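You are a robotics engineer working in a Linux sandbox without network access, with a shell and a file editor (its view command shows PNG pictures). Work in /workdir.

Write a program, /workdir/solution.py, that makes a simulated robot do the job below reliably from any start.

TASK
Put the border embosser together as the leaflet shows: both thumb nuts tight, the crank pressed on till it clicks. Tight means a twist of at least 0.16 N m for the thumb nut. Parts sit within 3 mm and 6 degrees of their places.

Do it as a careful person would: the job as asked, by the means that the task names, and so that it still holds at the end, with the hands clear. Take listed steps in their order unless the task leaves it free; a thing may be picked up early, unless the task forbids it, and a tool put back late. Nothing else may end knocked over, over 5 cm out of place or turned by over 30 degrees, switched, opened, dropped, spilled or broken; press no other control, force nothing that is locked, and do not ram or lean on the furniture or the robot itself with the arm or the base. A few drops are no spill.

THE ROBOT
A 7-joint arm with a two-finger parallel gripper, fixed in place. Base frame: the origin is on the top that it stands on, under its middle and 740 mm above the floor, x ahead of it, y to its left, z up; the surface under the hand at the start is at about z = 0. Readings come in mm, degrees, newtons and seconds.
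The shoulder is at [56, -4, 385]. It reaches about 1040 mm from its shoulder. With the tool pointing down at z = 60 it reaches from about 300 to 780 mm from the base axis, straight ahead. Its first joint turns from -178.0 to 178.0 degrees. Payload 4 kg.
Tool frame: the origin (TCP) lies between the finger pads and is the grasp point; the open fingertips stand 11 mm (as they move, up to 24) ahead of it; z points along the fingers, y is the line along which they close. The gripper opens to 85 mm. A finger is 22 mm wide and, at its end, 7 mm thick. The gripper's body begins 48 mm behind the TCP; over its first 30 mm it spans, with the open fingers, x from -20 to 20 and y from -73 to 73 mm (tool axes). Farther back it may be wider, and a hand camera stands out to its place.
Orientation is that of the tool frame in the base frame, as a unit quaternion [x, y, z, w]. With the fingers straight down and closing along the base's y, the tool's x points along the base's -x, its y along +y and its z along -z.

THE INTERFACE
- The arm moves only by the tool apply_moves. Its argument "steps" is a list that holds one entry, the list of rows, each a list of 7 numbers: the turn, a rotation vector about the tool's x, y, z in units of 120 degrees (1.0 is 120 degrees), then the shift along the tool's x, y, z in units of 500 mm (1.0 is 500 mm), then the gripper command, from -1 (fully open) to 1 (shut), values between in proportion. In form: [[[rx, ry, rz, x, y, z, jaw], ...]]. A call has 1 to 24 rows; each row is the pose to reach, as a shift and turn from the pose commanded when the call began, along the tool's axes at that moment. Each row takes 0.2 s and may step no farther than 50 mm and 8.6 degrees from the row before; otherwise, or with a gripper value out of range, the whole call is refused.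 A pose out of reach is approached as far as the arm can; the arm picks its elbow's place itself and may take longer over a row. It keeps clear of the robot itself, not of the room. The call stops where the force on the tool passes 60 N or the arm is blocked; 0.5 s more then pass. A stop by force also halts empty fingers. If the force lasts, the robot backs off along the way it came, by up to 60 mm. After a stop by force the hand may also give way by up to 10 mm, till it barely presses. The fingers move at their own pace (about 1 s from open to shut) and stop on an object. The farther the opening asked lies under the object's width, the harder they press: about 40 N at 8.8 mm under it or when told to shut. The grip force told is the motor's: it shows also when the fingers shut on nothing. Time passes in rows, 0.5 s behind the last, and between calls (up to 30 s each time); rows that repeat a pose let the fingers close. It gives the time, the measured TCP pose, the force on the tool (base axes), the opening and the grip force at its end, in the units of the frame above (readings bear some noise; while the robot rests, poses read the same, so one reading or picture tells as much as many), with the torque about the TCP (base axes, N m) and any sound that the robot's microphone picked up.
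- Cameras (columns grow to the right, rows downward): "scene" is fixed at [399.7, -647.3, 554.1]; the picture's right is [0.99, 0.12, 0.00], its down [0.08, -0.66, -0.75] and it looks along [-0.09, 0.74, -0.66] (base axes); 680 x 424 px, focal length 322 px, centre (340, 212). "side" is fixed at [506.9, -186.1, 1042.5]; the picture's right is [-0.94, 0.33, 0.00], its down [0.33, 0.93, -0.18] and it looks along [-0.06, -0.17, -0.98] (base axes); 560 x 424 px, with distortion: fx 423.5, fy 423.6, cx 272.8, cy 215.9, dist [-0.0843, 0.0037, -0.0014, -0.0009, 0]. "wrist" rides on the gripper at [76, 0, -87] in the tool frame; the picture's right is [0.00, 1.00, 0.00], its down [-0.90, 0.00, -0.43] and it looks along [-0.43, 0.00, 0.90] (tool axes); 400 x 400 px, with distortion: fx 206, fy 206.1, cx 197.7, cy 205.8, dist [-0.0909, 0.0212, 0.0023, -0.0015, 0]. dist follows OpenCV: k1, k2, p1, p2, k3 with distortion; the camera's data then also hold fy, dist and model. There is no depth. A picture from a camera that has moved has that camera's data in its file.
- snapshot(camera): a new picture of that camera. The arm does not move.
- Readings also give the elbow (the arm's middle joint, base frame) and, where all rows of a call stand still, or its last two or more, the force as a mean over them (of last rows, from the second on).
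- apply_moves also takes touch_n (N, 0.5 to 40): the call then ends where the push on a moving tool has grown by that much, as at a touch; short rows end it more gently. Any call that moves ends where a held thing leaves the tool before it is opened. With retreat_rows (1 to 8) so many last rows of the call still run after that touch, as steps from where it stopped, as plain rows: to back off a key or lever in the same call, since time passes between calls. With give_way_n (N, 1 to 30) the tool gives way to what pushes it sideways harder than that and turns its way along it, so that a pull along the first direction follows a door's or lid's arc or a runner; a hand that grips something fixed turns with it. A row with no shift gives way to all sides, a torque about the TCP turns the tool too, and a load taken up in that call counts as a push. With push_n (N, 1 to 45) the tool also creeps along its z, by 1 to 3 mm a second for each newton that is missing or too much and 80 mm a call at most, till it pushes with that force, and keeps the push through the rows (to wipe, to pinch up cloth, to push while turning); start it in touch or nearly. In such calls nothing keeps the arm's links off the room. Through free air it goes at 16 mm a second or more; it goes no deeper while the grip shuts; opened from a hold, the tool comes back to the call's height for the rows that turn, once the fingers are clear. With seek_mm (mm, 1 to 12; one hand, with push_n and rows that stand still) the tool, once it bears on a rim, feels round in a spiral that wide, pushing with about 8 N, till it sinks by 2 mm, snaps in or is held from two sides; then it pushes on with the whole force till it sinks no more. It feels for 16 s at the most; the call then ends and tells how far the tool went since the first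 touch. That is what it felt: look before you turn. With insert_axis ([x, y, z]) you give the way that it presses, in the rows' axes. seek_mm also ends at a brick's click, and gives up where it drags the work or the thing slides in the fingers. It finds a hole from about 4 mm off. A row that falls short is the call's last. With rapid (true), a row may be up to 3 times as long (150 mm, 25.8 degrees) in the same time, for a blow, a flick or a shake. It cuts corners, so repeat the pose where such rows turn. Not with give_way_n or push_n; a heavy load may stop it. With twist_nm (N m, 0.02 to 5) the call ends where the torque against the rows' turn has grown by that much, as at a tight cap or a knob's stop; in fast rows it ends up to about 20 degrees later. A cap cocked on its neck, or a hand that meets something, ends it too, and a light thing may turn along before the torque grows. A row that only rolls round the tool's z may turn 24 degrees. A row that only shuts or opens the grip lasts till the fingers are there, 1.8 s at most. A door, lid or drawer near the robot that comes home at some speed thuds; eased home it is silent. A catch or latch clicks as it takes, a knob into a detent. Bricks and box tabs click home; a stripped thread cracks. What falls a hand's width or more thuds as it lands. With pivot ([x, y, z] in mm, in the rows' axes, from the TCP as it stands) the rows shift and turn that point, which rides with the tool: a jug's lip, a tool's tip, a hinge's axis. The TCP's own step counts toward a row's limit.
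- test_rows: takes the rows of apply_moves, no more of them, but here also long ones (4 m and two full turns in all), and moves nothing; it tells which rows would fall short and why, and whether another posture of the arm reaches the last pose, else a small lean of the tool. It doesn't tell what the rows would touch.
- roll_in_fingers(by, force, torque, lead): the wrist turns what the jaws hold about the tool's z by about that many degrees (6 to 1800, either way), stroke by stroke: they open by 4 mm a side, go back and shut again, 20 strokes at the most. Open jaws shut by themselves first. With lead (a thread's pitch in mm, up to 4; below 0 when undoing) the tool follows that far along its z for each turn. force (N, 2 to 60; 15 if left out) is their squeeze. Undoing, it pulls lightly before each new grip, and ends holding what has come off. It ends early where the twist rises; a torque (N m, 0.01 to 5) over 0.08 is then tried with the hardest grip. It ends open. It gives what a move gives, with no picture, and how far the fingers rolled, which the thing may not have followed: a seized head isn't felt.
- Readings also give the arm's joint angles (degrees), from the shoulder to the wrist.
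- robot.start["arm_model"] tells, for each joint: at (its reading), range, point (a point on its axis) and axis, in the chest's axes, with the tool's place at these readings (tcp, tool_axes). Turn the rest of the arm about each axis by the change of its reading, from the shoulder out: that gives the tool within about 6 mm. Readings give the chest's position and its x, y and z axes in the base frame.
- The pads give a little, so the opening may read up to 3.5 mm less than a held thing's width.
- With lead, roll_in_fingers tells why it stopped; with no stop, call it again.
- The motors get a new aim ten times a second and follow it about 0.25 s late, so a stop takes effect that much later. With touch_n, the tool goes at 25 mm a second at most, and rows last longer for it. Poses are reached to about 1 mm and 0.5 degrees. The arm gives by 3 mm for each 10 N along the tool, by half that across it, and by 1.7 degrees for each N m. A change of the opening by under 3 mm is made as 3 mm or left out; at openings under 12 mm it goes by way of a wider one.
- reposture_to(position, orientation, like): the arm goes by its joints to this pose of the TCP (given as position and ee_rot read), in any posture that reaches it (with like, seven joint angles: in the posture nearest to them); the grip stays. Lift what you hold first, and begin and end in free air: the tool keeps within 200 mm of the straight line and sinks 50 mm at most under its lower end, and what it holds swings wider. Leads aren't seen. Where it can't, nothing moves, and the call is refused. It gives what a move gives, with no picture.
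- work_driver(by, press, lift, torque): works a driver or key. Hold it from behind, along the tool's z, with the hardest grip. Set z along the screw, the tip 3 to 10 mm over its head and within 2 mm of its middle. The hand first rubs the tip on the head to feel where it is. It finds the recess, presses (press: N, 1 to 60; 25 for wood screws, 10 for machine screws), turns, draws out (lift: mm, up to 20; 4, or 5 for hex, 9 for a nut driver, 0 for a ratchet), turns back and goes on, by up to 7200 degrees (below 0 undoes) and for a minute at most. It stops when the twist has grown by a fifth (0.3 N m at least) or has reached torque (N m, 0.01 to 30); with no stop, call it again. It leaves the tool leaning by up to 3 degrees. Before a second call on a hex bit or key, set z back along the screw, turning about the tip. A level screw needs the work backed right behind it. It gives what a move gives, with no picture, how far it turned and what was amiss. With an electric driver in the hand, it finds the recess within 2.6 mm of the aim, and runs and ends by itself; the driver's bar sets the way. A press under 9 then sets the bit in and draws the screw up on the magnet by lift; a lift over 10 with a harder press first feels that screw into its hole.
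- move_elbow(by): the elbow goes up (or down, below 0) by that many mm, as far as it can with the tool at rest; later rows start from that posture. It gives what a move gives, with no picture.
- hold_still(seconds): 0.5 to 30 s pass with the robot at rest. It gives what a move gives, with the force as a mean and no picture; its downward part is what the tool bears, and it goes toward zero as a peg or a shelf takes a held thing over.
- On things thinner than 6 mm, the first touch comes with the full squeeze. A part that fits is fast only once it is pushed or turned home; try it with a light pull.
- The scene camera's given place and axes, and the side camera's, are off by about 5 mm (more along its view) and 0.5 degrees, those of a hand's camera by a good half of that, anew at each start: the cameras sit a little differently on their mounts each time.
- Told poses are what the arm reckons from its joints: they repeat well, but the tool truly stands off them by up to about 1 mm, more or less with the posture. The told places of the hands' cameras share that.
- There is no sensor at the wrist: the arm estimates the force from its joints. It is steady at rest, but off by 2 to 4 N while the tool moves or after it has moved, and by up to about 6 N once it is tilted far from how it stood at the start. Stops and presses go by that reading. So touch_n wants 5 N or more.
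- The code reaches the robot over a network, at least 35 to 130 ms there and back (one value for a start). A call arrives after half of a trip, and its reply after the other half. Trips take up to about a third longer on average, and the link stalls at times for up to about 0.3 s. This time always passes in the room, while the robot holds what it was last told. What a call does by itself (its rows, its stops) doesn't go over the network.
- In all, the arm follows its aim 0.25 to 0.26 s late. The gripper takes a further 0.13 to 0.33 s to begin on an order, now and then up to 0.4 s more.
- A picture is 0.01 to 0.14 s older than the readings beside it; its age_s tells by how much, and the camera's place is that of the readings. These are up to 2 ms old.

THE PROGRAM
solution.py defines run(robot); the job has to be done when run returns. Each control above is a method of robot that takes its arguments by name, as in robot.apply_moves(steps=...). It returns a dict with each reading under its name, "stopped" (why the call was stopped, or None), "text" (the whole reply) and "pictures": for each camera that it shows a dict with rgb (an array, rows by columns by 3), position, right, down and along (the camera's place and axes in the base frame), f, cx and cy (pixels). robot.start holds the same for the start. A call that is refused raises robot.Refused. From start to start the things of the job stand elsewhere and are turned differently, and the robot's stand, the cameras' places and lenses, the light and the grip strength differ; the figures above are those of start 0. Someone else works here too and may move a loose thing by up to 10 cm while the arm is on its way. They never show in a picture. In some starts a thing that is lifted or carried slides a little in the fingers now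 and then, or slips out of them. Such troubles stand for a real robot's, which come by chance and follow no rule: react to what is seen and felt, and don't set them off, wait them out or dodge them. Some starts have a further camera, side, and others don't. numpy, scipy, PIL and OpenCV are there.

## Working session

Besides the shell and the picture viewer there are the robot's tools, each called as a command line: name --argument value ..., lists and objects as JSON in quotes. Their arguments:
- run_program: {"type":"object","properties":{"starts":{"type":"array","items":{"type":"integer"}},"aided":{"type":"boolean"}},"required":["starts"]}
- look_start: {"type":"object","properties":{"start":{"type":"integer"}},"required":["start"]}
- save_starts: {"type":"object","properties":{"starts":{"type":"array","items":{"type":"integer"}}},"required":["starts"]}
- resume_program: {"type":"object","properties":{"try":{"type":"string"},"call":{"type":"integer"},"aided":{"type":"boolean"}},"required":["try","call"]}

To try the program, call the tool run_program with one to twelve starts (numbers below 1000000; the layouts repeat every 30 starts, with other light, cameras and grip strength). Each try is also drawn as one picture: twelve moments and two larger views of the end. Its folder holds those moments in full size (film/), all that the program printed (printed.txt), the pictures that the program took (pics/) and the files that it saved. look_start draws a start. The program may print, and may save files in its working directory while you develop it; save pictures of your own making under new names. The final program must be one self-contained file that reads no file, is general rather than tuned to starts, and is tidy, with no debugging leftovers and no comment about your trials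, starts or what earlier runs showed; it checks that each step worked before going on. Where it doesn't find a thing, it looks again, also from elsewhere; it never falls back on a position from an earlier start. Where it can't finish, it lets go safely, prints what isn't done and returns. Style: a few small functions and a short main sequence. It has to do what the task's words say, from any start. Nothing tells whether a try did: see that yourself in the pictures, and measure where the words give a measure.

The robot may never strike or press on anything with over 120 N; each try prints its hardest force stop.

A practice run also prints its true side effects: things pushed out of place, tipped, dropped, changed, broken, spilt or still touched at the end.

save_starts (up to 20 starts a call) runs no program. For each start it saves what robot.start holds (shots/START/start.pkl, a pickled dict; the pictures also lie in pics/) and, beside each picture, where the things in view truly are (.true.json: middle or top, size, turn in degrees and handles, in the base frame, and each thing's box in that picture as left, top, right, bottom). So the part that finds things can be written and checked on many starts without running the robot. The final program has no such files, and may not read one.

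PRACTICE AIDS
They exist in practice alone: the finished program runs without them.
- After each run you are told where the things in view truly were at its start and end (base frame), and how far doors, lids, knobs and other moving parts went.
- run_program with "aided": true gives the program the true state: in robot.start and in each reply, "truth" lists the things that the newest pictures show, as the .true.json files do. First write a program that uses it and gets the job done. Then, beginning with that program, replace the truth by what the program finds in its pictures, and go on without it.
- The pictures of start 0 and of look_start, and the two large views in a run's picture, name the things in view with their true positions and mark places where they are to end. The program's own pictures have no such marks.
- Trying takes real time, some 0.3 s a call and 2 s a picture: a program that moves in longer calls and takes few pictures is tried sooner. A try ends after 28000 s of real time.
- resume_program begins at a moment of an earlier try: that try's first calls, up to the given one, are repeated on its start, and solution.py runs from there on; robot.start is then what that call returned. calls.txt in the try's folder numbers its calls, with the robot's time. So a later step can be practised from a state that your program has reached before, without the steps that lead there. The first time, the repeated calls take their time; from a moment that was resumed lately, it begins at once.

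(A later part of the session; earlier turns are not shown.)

run_program --starts '[240,241,242,243,244,245,246,248,249,251,252,253]'

```text
start 240: the simulator could not run this start; take another

start 241: the program ran to its end; ended at 1479 s after 801 calls; force stops 0; side effects: none; picture: runs/038_start241/film.png
truly, at the start (base frame, mm): bronze bush middle [200.0, -320.0, 16.0], turned -86.0 degrees; bronze bush middle [647.0, -428.0, 16.0], turned 47.0 degrees; bronze bush middle [367.0, -330.0, 16.0], turned 30.0 degrees; bronze bush middle [573.0, -393.0, 16.0], turned -11.0 degrees; brass pattern roller middle [576.0, -152.0, 51.0], turned 107.0 degrees; rubber roller middle [659.0, -163.0, 42.0], turned 90.0 degrees; strip guide middle [220.0, -190.0, 34.0], turned -20.0 degrees; spacer sleeve middle [225.0, -270.0, 31.0], turned 0.0 degrees; strip guide middle [730.0, -190.0, 34.0], turned 20.0 degrees; spacer sleeve middle [725.0, -270.0, 31.0], turned 0.0 degrees; bridge plate middle [475.0, -332.0, 22.0], turned 0.0 degrees; thumb nut middle [163.0, -170.0, 15.0], turned -7.0 degrees; thumb nut middle [793.0, -262.0, 15.0], turned -95.0 degrees; hand crank middle [468.0, -444.0, 13.0], turned -9.0 degrees; embosser base middle [475.0, -230.0, 50.0], turned 0.0 degrees; border embosser board middle [475.0, -280.0, 13.0], turned 0.0 degrees
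truly, at the end (base frame, mm): bronze bush middle [490.0, -231.0, 25.0], turned -52.0 degrees; bronze bush middle [460.0, -231.0, 25.0], turned 47.0 degrees; bronze bush middle [460.0, -231.0, 79.0], turned 46.0 degrees; bronze bush middle [490.0, -231.0, 79.0], turned -12.0 degrees; brass pattern roller middle [491.0, -231.0, 60.0], turned 107.0 degrees; rubber roller middle [460.0, -231.0, 51.0], turned 74.0 degrees; strip guide middle [475.0, -202.0, 42.0], turned -179.0 degrees; spacer sleeve middle [537.0, -230.0, 47.0], turned 34.0 degrees; strip guide middle [475.0, -259.0, 42.0], turned 1.0 degrees; spacer sleeve middle [413.0, -230.0, 47.0], turned -15.0 degrees; bridge plate middle [475.0, -230.0, 74.0], turned 0.0 degrees; thumb nut middle [413.0, -230.0, 85.0], turned -104.0 degrees; thumb nut middle [537.0, -230.0, 85.0], turned 136.0 degrees; hand crank middle [510.0, -231.0, 113.0], turned -1.0 degrees; embosser base middle [475.0, -230.0, 50.0], turned 0.0 degrees; border embosser board middle [475.0, -280.0, 13.0], turned 0.0 degrees

start 242: the program ran to its end; ended at 1287 s after 642 calls; force stops 0; side effects: none; picture: runs/038_start242/film.png
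truly, at the start (base frame, mm): bronze bush middle [267.0, 369.0, 16.0], turned -68.0 degrees; bronze bush middle [307.0, 385.0, 16.0], turned 100.0 degrees; bronze bush middle [544.0, 332.0, 16.0], turned -166.0 degrees; bronze bush middle [393.0, 372.0, 16.0], turned -93.0 degrees; brass pattern roller middle [660.0, 72.0, 43.0], turned -59.0 degrees; rubber roller middle [452.0, 145.0, 42.0], turned 77.0 degrees; strip guide middle [680.0, 190.0, 34.0], turned 160.0 degrees; spacer sleeve middle [675.0, 270.0, 31.0], turned 180.0 degrees; strip guide middle [170.0, 190.0, 34.0], turned -160.0 degrees; spacer sleeve middle [175.0, 270.0, 31.0], turned 180.0 degrees; bridge plate middle [425.0, 332.0, 22.0], turned 180.0 degrees; thumb nut middle [741.0, 141.0, 15.0], turned -52.0 degrees; thumb nut middle [311.0, 241.0, 15.0], turned -127.0 degrees; hand crank middle [542.0, 438.0, 13.0], turned -75.0 degrees; border embosser board middle [425.0, 280.0, 13.0], turned 180.0 degrees; embosser base middle [425.0, 230.0, 50.0], turned 180.0 degrees
truly, at the end (base frame, mm): bronze bush middle [410.0, 230.0, 25.0], turned -98.0 degrees; bronze bush middle [441.0, 230.0, 79.0], turned 70.0 degrees; bronze bush middle [441.0, 230.0, 25.0], turned -166.0 degrees; bronze bush middle [410.0, 230.0, 79.0], turned -111.0 degrees; brass pattern roller middle [411.0, 230.0, 60.0], turned -59.0 degrees; rubber roller middle [441.0, 230.0, 51.0], turned 92.0 degrees; strip guide middle [425.0, 201.0, 42.0], turned 180.0 degrees; spacer sleeve middle [487.0, 230.0, 47.0], turned -180.0 degrees; strip guide middle [425.0, 260.0, 42.0], turned 0.0 degrees; spacer sleeve middle [363.0, 230.0, 47.0], turned 150.0 degrees; bridge plate middle [426.0, 230.0, 74.0], turned 180.0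 degrees; thumb nut middle [487.0, 230.0, 85.0], turned -166.0 degrees; thumb nut middle [363.0, 230.0, 85.0], turned 120.0 degrees; hand crank middle [391.0, 230.0, 113.0], turned -179.0 degrees; embosser base middle [425.0, 230.0, 50.0], turned 180.0 degrees; border embosser board middle [425.0, 280.0, 13.0], turned 180.0 degrees

start 243: the program ran to its end; ended at 1241 s after 620 calls; force stops 0; side effects: none; picture: runs/038_start243/film.png
truly, at the start (base frame, mm): bronze bush middle [694.0, 403.0, 16.0], turned -44.0 degrees; bronze bush middle [549.0, 345.0, 16.0], turned -51.0 degrees; bronze bush middle [655.0, 446.0, 16.0], turned 91.0 degrees; bronze bush middle [319.0, 441.0, 16.0], turned -22.0 degrees; brass pattern roller middle [527.0, 181.0, 51.0], turned -142.0 degrees; rubber roller middle [265.0, 204.0, 42.0], turned 165.0 degrees; strip guide middle [680.0, 240.0, 34.0], turned 160.0 degrees; spacer sleeve middle [675.0, 320.0, 31.0], turned -180.0 degrees; strip guide middle [170.0, 240.0, 34.0], turned -160.0 degrees; spacer sleeve middle [175.0, 320.0, 31.0], turned -180.0 degrees; bridge plate middle [425.0, 382.0, 22.0], turned -180.0 degrees; thumb nut middle [749.0, 280.0, 15.0], turned -39.0 degrees; thumb nut middle [101.0, 351.0, 15.0], turned 124.0 degrees; hand crank middle [263.0, 426.0, 17.0], turned -79.0 degrees; border embosser board middle [425.0, 330.0, 13.0], turned -180.0 degrees; embosser base middle [425.0, 280.0, 50.0], turned -180.0 degrees
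truly, at the end (base frame, mm): bronze bush middle [440.0, 280.0, 25.0], turned -43.0 degrees; bronze bush middle [410.0, 280.0, 25.0], turned -51.0 degrees; bronze bush middle [440.0, 281.0, 79.0], turned 91.0 degrees; bronze bush middle [410.0, 281.0, 79.0], turned -53.0 degrees; brass pattern roller middle [410.0, 281.0, 60.0], turned -142.0 degrees; rubber roller middle [441.0, 281.0, 51.0], turned 150.0 degrees; strip guide middle [425.0, 309.0, 42.0], turned -179.0 degrees; spacer sleeve middle [487.0, 280.0, 47.0], turned -180.0 degrees; strip guide middle [425.0, 251.0, 42.0], turned -180.0 degrees; spacer sleeve middle [363.0, 280.0, 47.0], turned 150.0 degrees; bridge plate middle [425.0, 281.0, 74.0], turned 180.0 degrees; thumb nut middle [363.0, 280.0, 85.0], turned -144.0 degrees; thumb nut middle [487.0, 280.0, 85.0], turned -65.0 degrees; hand crank middle [391.0, 281.0, 113.0], turned 179.0 degrees; embosser base middle [425.0, 280.0, 50.0], turned 180.0 degrees; border embosser board middle [425.0, 330.0, 13.0], turned 180.0 degrees

start 244: the program ran to its end; ended at 1292 s after 683 calls; force stops 0; side effects: none; picture: runs/038_start244/film.png
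truly, at the start (base frame, mm): bronze bush middle [708.0, 214.0, 16.0], turned 161.0 degrees; bronze bush middle [77.0, 418.0, 16.0], turned 75.0 degrees; bronze bush middle [675.0, 266.0, 16.0], turned -177.0 degrees; bronze bush middle [376.0, 488.0, 9.0], turned 43.0 degrees; brass pattern roller middle [466.0, 191.0, 51.0], turned -51.0 degrees; rubber roller middle [250.0, 186.0, 42.0], turned 125.0 degrees; strip guide middle [630.0, 240.0, 34.0], turned 160.0 degrees; spacer sleeve middle [625.0, 320.0, 31.0], turned 180.0 degrees; strip guide middle [120.0, 240.0, 34.0], turned -160.0 degrees; spacer sleeve middle [125.0, 320.0, 31.0], turned 180.0 degrees; bridge plate middle [375.0, 382.0, 22.0], turned 180.0 degrees; thumb nut middle [255.0, 309.0, 15.0], turned 12.0 degrees; thumb nut middle [184.0, 475.0, 15.0], turned -109.0 degrees; hand crank middle [545.0, 482.0, 13.0], turned 73.0 degrees; border embosser board middle [375.0, 330.0, 13.0], turned 180.0 degrees; embosser base middle [375.0, 280.0, 50.0], turned 180.0 degrees
truly, at the end (base frame, mm): bronze bush middle [360.0, 280.0, 25.0], turned 176.0 degrees; bronze bush middle [391.0, 280.0, 25.0], turned 31.0 degrees; bronze bush middle [391.0, 280.0, 79.0], turned -161.0 degrees; bronze bush middle [360.0, 281.0, 79.0], turned 13.0 degrees; brass pattern roller middle [360.0, 281.0, 60.0], turned -51.0 degrees; rubber roller middle [391.0, 281.0, 51.0], turned 126.0 degrees; strip guide middle [375.0, 309.0, 42.0], turned 180.0 degrees; spacer sleeve middle [437.0, 280.0, 47.0], turned 180.0 degrees; strip guide middle [375.0, 251.0, 42.0], turned 1.0 degrees; spacer sleeve middle [313.0, 280.0, 47.0], turned 150.0 degrees; bridge plate middle [375.0, 280.0, 74.0], turned -180.0 degrees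; thumb nut middle [437.0, 280.0, 85.0], turned -104.0 degrees; thumb nut middle [313.0, 280.0, 85.0], turned 91.0 degrees; hand crank middle [341.0, 280.0, 113.0], turned -179.0 degrees; embosser base middle [375.0, 280.0, 50.0], turned 180.0 degrees; border embosser board middle [375.0, 330.0, 13.0], turned 180.0 degrees

start 245: the program ran to its end; ended at 1289 s after 656 calls; force stops 0; side effects: none; picture: runs/038_start245/film.png
truly, at the start (base frame, mm): bronze bush middle [689.0, 328.0, 16.0], turned 66.0 degrees; bronze bush middle [59.0, 360.0, 16.0], turned 116.0 degrees; bronze bush middle [421.0, 433.0, 16.0], turned 105.0 degrees; bronze bush middle [63.0, 283.0, 16.0], turned -175.0 degrees; brass pattern roller middle [582.0, 232.0, 51.0], turned -73.0 degrees; rubber roller middle [502.0, 191.0, 42.0], turned -114.0 degrees; strip guide middle [630.0, 240.0, 34.0], turned 160.0 degrees; spacer sleeve middle [625.0, 320.0, 31.0], turned -180.0 degrees; strip guide middle [120.0, 240.0, 34.0], turned -160.0 degrees; spacer sleeve middle [125.0, 320.0, 31.0], turned -180.0 degrees; bridge plate middle [375.0, 382.0, 22.0], turned -180.0 degrees; thumb nut middle [479.0, 460.0, 15.0], turned -102.0 degrees; thumb nut middle [312.0, 439.0, 15.0], turned -40.0 degrees; hand crank middle [189.0, 492.0, 13.0], turned 144.0 degrees; border embosser leaflet middle [358.0, 20.0, 133.0], turned 177.0 degrees; embosser base middle [375.0, 280.0, 50.0], turned -180.0 degrees
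truly, at the end (base frame, mm): bronze bush middle [360.0, 280.0, 25.0], turned 67.0 degrees; bronze bush middle [391.0, 280.0, 79.0], turned 71.0 degrees; bronze bush middle [360.0, 280.0, 79.0], turned 92.0 degrees; bronze bush middle [391.0, 280.0, 25.0], turned 143.0 degrees; brass pattern roller middle [361.0, 281.0, 60.0], turned -74.0 degrees; rubber roller middle [391.0, 280.0, 51.0], turned -100.0 degrees; strip guide middle [375.0, 252.0, 42.0], turned 180.0 degrees; spacer sleeve middle [438.0, 280.0, 47.0], turned -180.0 degrees; strip guide middle [375.0, 310.0, 42.0], turned 180.0 degrees; spacer sleeve middle [313.0, 280.0, 47.0], turned 150.0 degrees; bridge plate middle [376.0, 281.0, 74.0], turned -180.0 degrees; thumb nut middle [313.0, 280.0, 85.0], turned 127.0 degrees; thumb nut middle [437.0, 280.0, 85.0], turned 163.0 degrees; hand crank middle [341.0, 280.0, 113.0], turned -179.0 degrees; embosser base middle [375.0, 280.0, 50.0], turned -180.0 degrees; border embosser board middle [375.0, 330.0, 13.0], turned 180.0 degrees

start 246: the program ran to its end; ended at 1335 s after 648 calls; force stops 0; side effects: none; picture: runs/038_start246/film.png
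truly, at the start (base frame, mm): bronze bush middle [519.0, 245.0, 10.0], turned 155.0 degrees; bronze bush middle [386.0, 98.0, 16.0], turned 97.0 degrees; bronze bush middle [590.0, -27.0, 16.0], turned -126.0 degrees; bronze bush middle [404.0, 281.0, 16.0], turned -116.0 degrees; brass pattern roller middle [517.0, -148.0, 51.0], turned 155.0 degrees; rubber roller middle [325.0, 77.0, 43.0], turned -84.0 degrees; strip guide middle [615.0, -205.0, 34.0], turned 115.0 degrees; spacer sleeve middle [668.0, -145.0, 31.0], turned 135.0 degrees; strip guide middle [254.0, 156.0, 34.0], turned 155.0 degrees; spacer sleeve middle [315.0, 209.0, 31.0], turned 135.0 degrees; bridge plate middle [535.0, 76.0, 22.0], turned 135.0 degrees; thumb nut middle [532.0, 190.0, 15.0], turned -143.0 degrees; thumb nut middle [462.0, 218.0, 15.0], turned -122.0 degrees; hand crank middle [334.0, 308.0, 17.0], turned 51.0 degrees; border embosser board middle [498.0, 39.0, 13.0], turned 135.0 degrees; embosser base middle [463.0, 4.0, 50.0], turned 135.0 degrees
truly, at the end (base frame, mm): bronze bush middle [452.0, 14.0, 79.0], turned 106.0 degrees; bronze bush middle [473.0, -8.0, 79.0], turned 110.0 degrees; bronze bush middle [452.0, 14.0, 25.0], turned -143.0 degrees; bronze bush middle [472.0, -8.0, 25.0], turned -160.0 degrees; brass pattern roller middle [452.0, 15.0, 60.0], turned 138.0 degrees; rubber roller middle [473.0, -8.0, 51.0], turned -85.0 degrees; strip guide middle [441.0, -17.0, 42.0], turned 133.0 degrees; spacer sleeve middle [504.0, -42.0, 47.0], turned 149.0 degrees; strip guide middle [483.0, 23.0, 42.0], turned 133.0 degrees; spacer sleeve middle [419.0, 49.0, 47.0], turned 87.0 degrees; bridge plate middle [462.0, 3.0, 74.0], turned 133.0 degrees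; thumb nut middle [419.0, 48.0, 85.0], turned 85.0 degrees; thumb nut middle [504.0, -42.0, 85.0], turned 21.0 degrees; hand crank middle [439.0, 28.0, 113.0], turned 133.0 degrees; embosser base middle [462.0, 3.0, 50.0], turned 133.0 degrees; border embosser board middle [499.0, 39.0, 13.0], turned 135.0 degrees

start 248: the program ran to its end; ended at 1429 s after 722 calls; force stops 0; side effects: none; picture: runs/038_start248/film.png
truly, at the start (base frame, mm): bronze bush middle [719.0, 320.0, 16.0], turned -16.0 degrees; bronze bush middle [523.0, 408.0, 16.0], turned 65.0 degrees; bronze bush middle [654.0, 466.0, 8.0], turned -23.0 degrees; bronze bush middle [159.0, 419.0, 16.0], turned 157.0 degrees; brass pattern roller middle [543.0, 146.0, 51.0], turned -103.0 degrees; rubber roller middle [302.0, 135.0, 42.0], turned 111.0 degrees; strip guide middle [680.0, 190.0, 34.0], turned 160.0 degrees; spacer sleeve middle [675.0, 270.0, 31.0], turned 180.0 degrees; strip guide middle [170.0, 190.0, 34.0], turned -160.0 degrees; spacer sleeve middle [175.0, 270.0, 31.0], turned 180.0 degrees; bridge plate middle [425.0, 332.0, 22.0], turned 180.0 degrees; thumb nut middle [738.0, 254.0, 15.0], turned -173.0 degrees; thumb nut middle [110.0, 306.0, 15.0], turned 72.0 degrees; hand crank middle [656.0, 371.0, 17.0], turned 67.0 degrees
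truly, at the end (base frame, mm): bronze bush middle [441.0, 230.0, 79.0], turned -16.0 degrees; bronze bush middle [410.0, 230.0, 25.0], turned 52.0 degrees; bronze bush middle [410.0, 230.0, 79.0], turned -143.0 degrees; bronze bush middle [441.0, 230.0, 25.0], turned 112.0 degrees; brass pattern roller middle [410.0, 230.0, 60.0], turned -100.0 degrees; rubber roller middle [441.0, 230.0, 51.0], turned 110.0 degrees; strip guide middle [425.0, 201.0, 42.0], turned 180.0 degrees; spacer sleeve middle [487.0, 230.0, 47.0], turned 180.0 degrees; strip guide middle [425.0, 259.0, 42.0], turned -1.0 degrees; spacer sleeve middle [364.0, 231.0, 47.0], turned 150.0 degrees; bridge plate middle [426.0, 231.0, 74.0], turned 180.0 degrees; thumb nut middle [487.0, 230.0, 85.0], turned 68.0 degrees; thumb nut middle [363.0, 230.0, 85.0], turned -107.0 degrees; hand crank middle [391.0, 229.0, 113.0], turned -177.0 degrees; embosser base middle [425.0, 230.0, 50.0], turned 180.0 degrees; border embosser board middle [425.0, 280.0, 13.0], turned 180.0 degrees

start 249: the program ran to its end; ended at 1295 s after 654 calls; force stops 0; side effects: none; picture: runs/038_start249/film.png
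truly, at the start (base frame, mm): bronze bush middle [378.0, -734.0, 16.0], turned -105.0 degrees; bronze bush middle [329.0, -162.0, 16.0], turned 84.0 degrees; bronze bush middle [246.0, -573.0, 16.0], turned -18.0 degrees; bronze bush middle [229.0, -245.0, 16.0], turned -60.0 degrees; brass pattern roller middle [149.0, -601.0, 51.0], turned 59.0 degrees; rubber roller middle [177.0, -298.0, 42.0], turned -118.0 degrees; strip guide middle [190.0, -680.0, 34.0], turned 70.0 degrees; spacer sleeve middle [270.0, -675.0, 31.0], turned 90.0 degrees; strip guide middle [190.0, -170.0, 34.0], turned 110.0 degrees; spacer sleeve middle [270.0, -175.0, 31.0], turned 90.0 degrees; bridge plate middle [332.0, -425.0, 22.0], turned 90.0 degrees; thumb nut middle [436.0, -476.0, 12.0], turned 179.0 degrees; thumb nut middle [407.0, -139.0, 15.0], turned 109.0 degrees; hand crank middle [347.0, -606.0, 17.0], turned 146.0 degrees; border embosser board middle [280.0, -425.0, 13.0], turned 90.0 degrees; embosser base middle [230.0, -425.0, 50.0], turned 90.0 degrees
truly, at the end (base frame, mm): bronze bush middle [230.0, -440.0, 25.0], turned -119.0 degrees; bronze bush middle [230.0, -410.0, 79.0], turned 37.0 degrees; bronze bush middle [230.0, -410.0, 25.0], turned -63.0 degrees; bronze bush middle [230.0, -441.0, 79.0], turned -150.0 degrees; brass pattern roller middle [230.0, -410.0, 60.0], turned 60.0 degrees; rubber roller middle [230.0, -441.0, 51.0], turned -118.0 degrees; strip guide middle [259.0, -425.0, 42.0], turned 91.0 degrees; spacer sleeve middle [230.0, -487.0, 47.0], turned 90.0 degrees; strip guide middle [201.0, -425.0, 42.0], turned -90.0 degrees; spacer sleeve middle [230.0, -362.0, 47.0], turned 75.0 degrees; bridge plate middle [230.0, -426.0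, 74.0], turned 90.0 degrees; thumb nut middle [230.0, -363.0, 85.0], turned -17.0 degrees; thumb nut middle [230.0, -487.0, 85.0], turned -80.0 degrees; hand crank middle [231.0, -391.0, 113.0], turned 90.0 degrees; embosser base middle [230.0, -425.0, 50.0], turned 90.0 degrees; border embosser board middle [280.0, -425.0, 13.0], turned 90.0 degrees

start 251: the program ran to its end; ended at 1666 s after 963 calls; force stops 0; side effects: none; picture: runs/038_start251/film.png
truly, at the start (base frame, mm): bronze bush middle [504.0, 461.0, 16.0], turned -58.0 degrees; bronze bush middle [175.0, 433.0, 16.0], turned 89.0 degrees; bronze bush middle [539.0, 286.0, 16.0], turned -21.0 degrees; bronze bush middle [456.0, 451.0, 16.0], turned 8.0 degrees; brass pattern roller middle [669.0, 246.0, 23.0], turned -81.0 degrees; rubber roller middle [339.0, 198.0, 42.0], turned -164.0 degrees; strip guide middle [822.0, 142.0, 10.0], turned -165.0 degrees; spacer sleeve middle [675.0, 320.0, 31.0], turned 180.0 degrees; strip guide middle [170.0, 240.0, 34.0], turned -160.0 degrees; spacer sleeve middle [175.0, 320.0, 31.0], turned 180.0 degrees; bridge plate middle [425.0, 382.0, 22.0], turned 180.0 degrees; thumb nut middle [288.0, 441.0, 15.0], turned -59.0 degrees; thumb nut middle [136.0, 331.0, 15.0], turned 88.0 degrees; hand crank middle [748.0, 359.0, 17.0], turned 122.0 degrees; border embosser board middle [425.0, 330.0, 13.0], turned 180.0 degrees; embosser base middle [425.0, 280.0, 50.0], turned 180.0 degrees
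truly, at the end (base frame, mm): bronze bush middle [410.0, 281.0, 79.0], turned -27.0 degrees; bronze bush middle [441.0, 281.0, 25.0], turned 49.0 degrees; bronze bush middle [441.0, 281.0, 79.0], turned -21.0 degrees; bronze bush middle [410.0, 280.0, 25.0], turned -7.0 degrees; brass pattern roller middle [411.0, 281.0, 60.0], turned -39.0 degrees; rubber roller middle [441.0, 281.0, 51.0], turned -165.0 degrees; strip guide middle [425.0, 309.0, 42.0], turned 180.0 degrees; spacer sleeve middle [487.0, 280.0, 47.0], turned 179.0 degrees; strip guide middle [425.0, 251.0, 42.0], turned 179.0 degrees; spacer sleeve middle [363.0, 281.0, 47.0], turned 149.0 degrees; bridge plate middle [426.0, 281.0, 74.0], turned 180.0 degrees; thumb nut middle [363.0, 280.0, 85.0], turned 159.0 degrees; thumb nut middle [487.0, 280.0, 85.0], turned -84.0 degrees; hand crank middle [391.0, 281.0, 113.0], turned 179.0 degrees; embosser base middle [425.0, 280.0, 50.0], turned 180.0 degrees; border embosser board middle [425.0, 330.0, 13.0], turned 180.0 degrees

start 252: the program ran to its end; ended at 1429 s after 762 calls; force stops 0; side effects: none; picture: runs/038_start252/film.png
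truly, at the start (base frame, mm): bronze bush middle [557.0, 278.0, 16.0], turned 92.0 degrees; bronze bush middle [205.0, 363.0, 16.0], turned -73.0 degrees; bronze bush middle [735.0, 279.0, 16.0], turned 3.0 degrees; bronze bush middle [95.0, 301.0, 16.0], turned -51.0 degrees; brass pattern roller middle [542.0, 127.0, 22.0], turned -17.0 degrees; rubber roller middle [286.0, 189.0, 42.0], turned 162.0 degrees; strip guide middle [680.0, 240.0, 34.0], turned 160.0 degrees; spacer sleeve middle [675.0, 320.0, 31.0], turned -180.0 degrees; strip guide middle [170.0, 240.0, 34.0], turned -160.0 degrees; spacer sleeve middle [175.0, 320.0, 31.0], turned -180.0 degrees; bridge plate middle [425.0, 382.0, 22.0], turned -180.0 degrees; thumb nut middle [334.0, 462.0, 15.0], turned -11.0 degrees; thumb nut middle [546.0, 366.0, 15.0], turned 167.0 degrees; hand crank middle [647.0, 415.0, 17.0], turned -32.0 degrees; border embosser leaflet middle [353.0, 21.0, 133.0], turned 175.0 degrees; embosser base middle [425.0, 280.0, 50.0], turned -180.0 degrees
truly, at the end (base frame, mm): bronze bush middle [410.0, 281.0, 79.0], turned 110.0 degrees; bronze bush middle [441.0, 281.0, 79.0], turned -118.0 degrees; bronze bush middle [410.0, 280.0, 25.0], turned -10.0 degrees; bronze bush middle [441.0, 280.0, 25.0], turned -111.0 degrees; brass pattern roller middle [410.0, 281.0, 60.0], turned -126.0 degrees; rubber roller middle [441.0, 280.0, 51.0], turned 146.0 degrees; strip guide middle [425.0, 252.0, 42.0], turned 180.0 degrees; spacer sleeve middle [487.0, 281.0, 47.0], turned -180.0 degrees; strip guide middle [426.0, 309.0, 42.0], turned -179.0 degrees; spacer sleeve middle [363.0, 280.0, 47.0], turned 150.0 degrees; bridge plate middle [426.0, 281.0, 74.0], turned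 -180.0 degrees; thumb nut middle [363.0, 280.0, 85.0], turned -164.0 degrees; thumb nut middle [487.0, 280.0, 85.0], turned 35.0 degrees; hand crank middle [391.0, 281.0, 113.0], turned 179.0 degrees; embosser base middle [425.0, 280.0, 50.0], turned 180.0 degrees; border embosser board middle [425.0, 330.0, 13.0], turned 180.0 degrees

start 253: the program ran to its end; ended at 1620 s after 923 calls; force stops 0; side effects: none; picture: runs/038_start253/film.png
truly, at the start (base frame, mm): bronze bush middle [431.0, 377.0, 16.0], turned 46.0 degrees; bronze bush middle [236.0, 366.0, 16.0], turned -14.0 degrees; bronze bush middle [463.0, 446.0, 11.0], turned -179.0 degrees; bronze bush middle [108.0, 317.0, 16.0], turned 127.0 degrees; brass pattern roller middle [481.0, 144.0, 51.0], turned -130.0 degrees; rubber roller middle [274.0, 161.0, 42.0], turned -33.0 degrees; strip guide middle [680.0, 190.0, 34.0], turned 160.0 degrees; spacer sleeve middle [675.0, 270.0, 31.0], turned 180.0 degrees; strip guide middle [170.0, 190.0, 34.0], turned -160.0 degrees; spacer sleeve middle [175.0, 270.0, 31.0], turned -180.0 degrees; bridge plate middle [425.0, 332.0, 22.0], turned -180.0 degrees; thumb nut middle [643.0, 404.0, 15.0], turned -10.0 degrees; thumb nut middle [300.0, 408.0, 15.0], turned -29.0 degrees; hand crank middle [185.0, 431.0, 13.0], turned -43.0 degrees; border embosser board middle [425.0, 280.0, 13.0], turned -180.0 degrees; embosser base middle [425.0, 230.0, 50.0], turned -180.0 degrees
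truly, at the end (base frame, mm): bronze bush middle [410.0, 230.0, 25.0], turned 27.0 degrees; bronze bush middle [441.0, 230.0, 25.0], turned -44.0 degrees; bronze bush middle [441.0, 230.0, 79.0], turned 130.0 degrees; bronze bush middle [411.0, 231.0, 79.0], turned 14.0 degrees; brass pattern roller middle [411.0, 230.0, 60.0], turned -130.0 degrees; rubber roller middle [441.0, 230.0, 51.0], turned -33.0 degrees; strip guide middle [425.0, 201.0, 42.0], turned -180.0 degrees; spacer sleeve middle [487.0, 231.0, 47.0], turned -180.0 degrees; strip guide middle [425.0, 259.0, 42.0], turned -1.0 degrees; spacer sleeve middle [364.0, 230.0, 47.0], turned 150.0 degrees; bridge plate middle [426.0, 230.0, 74.0], turned -180.0 degrees; thumb nut middle [487.0, 230.0, 85.0], turned -136.0 degrees; thumb nut middle [363.0, 230.0, 85.0], turned 174.0 degrees; hand crank middle [391.0, 230.0, 113.0], turned -178.0 degrees; embosser base middle [425.0, 230.0, 50.0], turned -180.0 degrees; border embosser board middle [425.0, 280.0, 13.0], turned -180.0 degrees
```

```bash
cd /workdir && cat runs/038_*/printed.txt; ls runs/038_start241/film; cat > fl.py <<'E'
import cv2,glob,numpy as np,sys
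rows=[]
for r in sorted(glob.glob(f'runs/{sys.argv[1]}_*')):
    fs=sorted(glob.glob(r+'/film/*'))
    if not fs: continue
    im=cv2.imread(r+'/film.png')
    a=im[0:200,0:320]; b=im[400:600,960:1280]
    p=np.hstack([a,b]).copy(); cv2.putText(p,r[-3:],(280,16),0,.6,(0,0,255),2); rows.append(p)
rows+=[rows[0]*0]*(-len(rows)%3)
cv2.imwrite('v/a.png',np.vstack([np.hstack(rows[k:k+3]) for k in range(0,len(rows),3)]))
E
python3 fl.py 038
```

```text
00_0s.png
01_44s.png
02_80s.png
03_154s.png
04_219s.png
05_306s.png
06_471s.png
07_646s.png
08_852s.png
09_1024s.png
10_1275s.png
11_1479s.png
```

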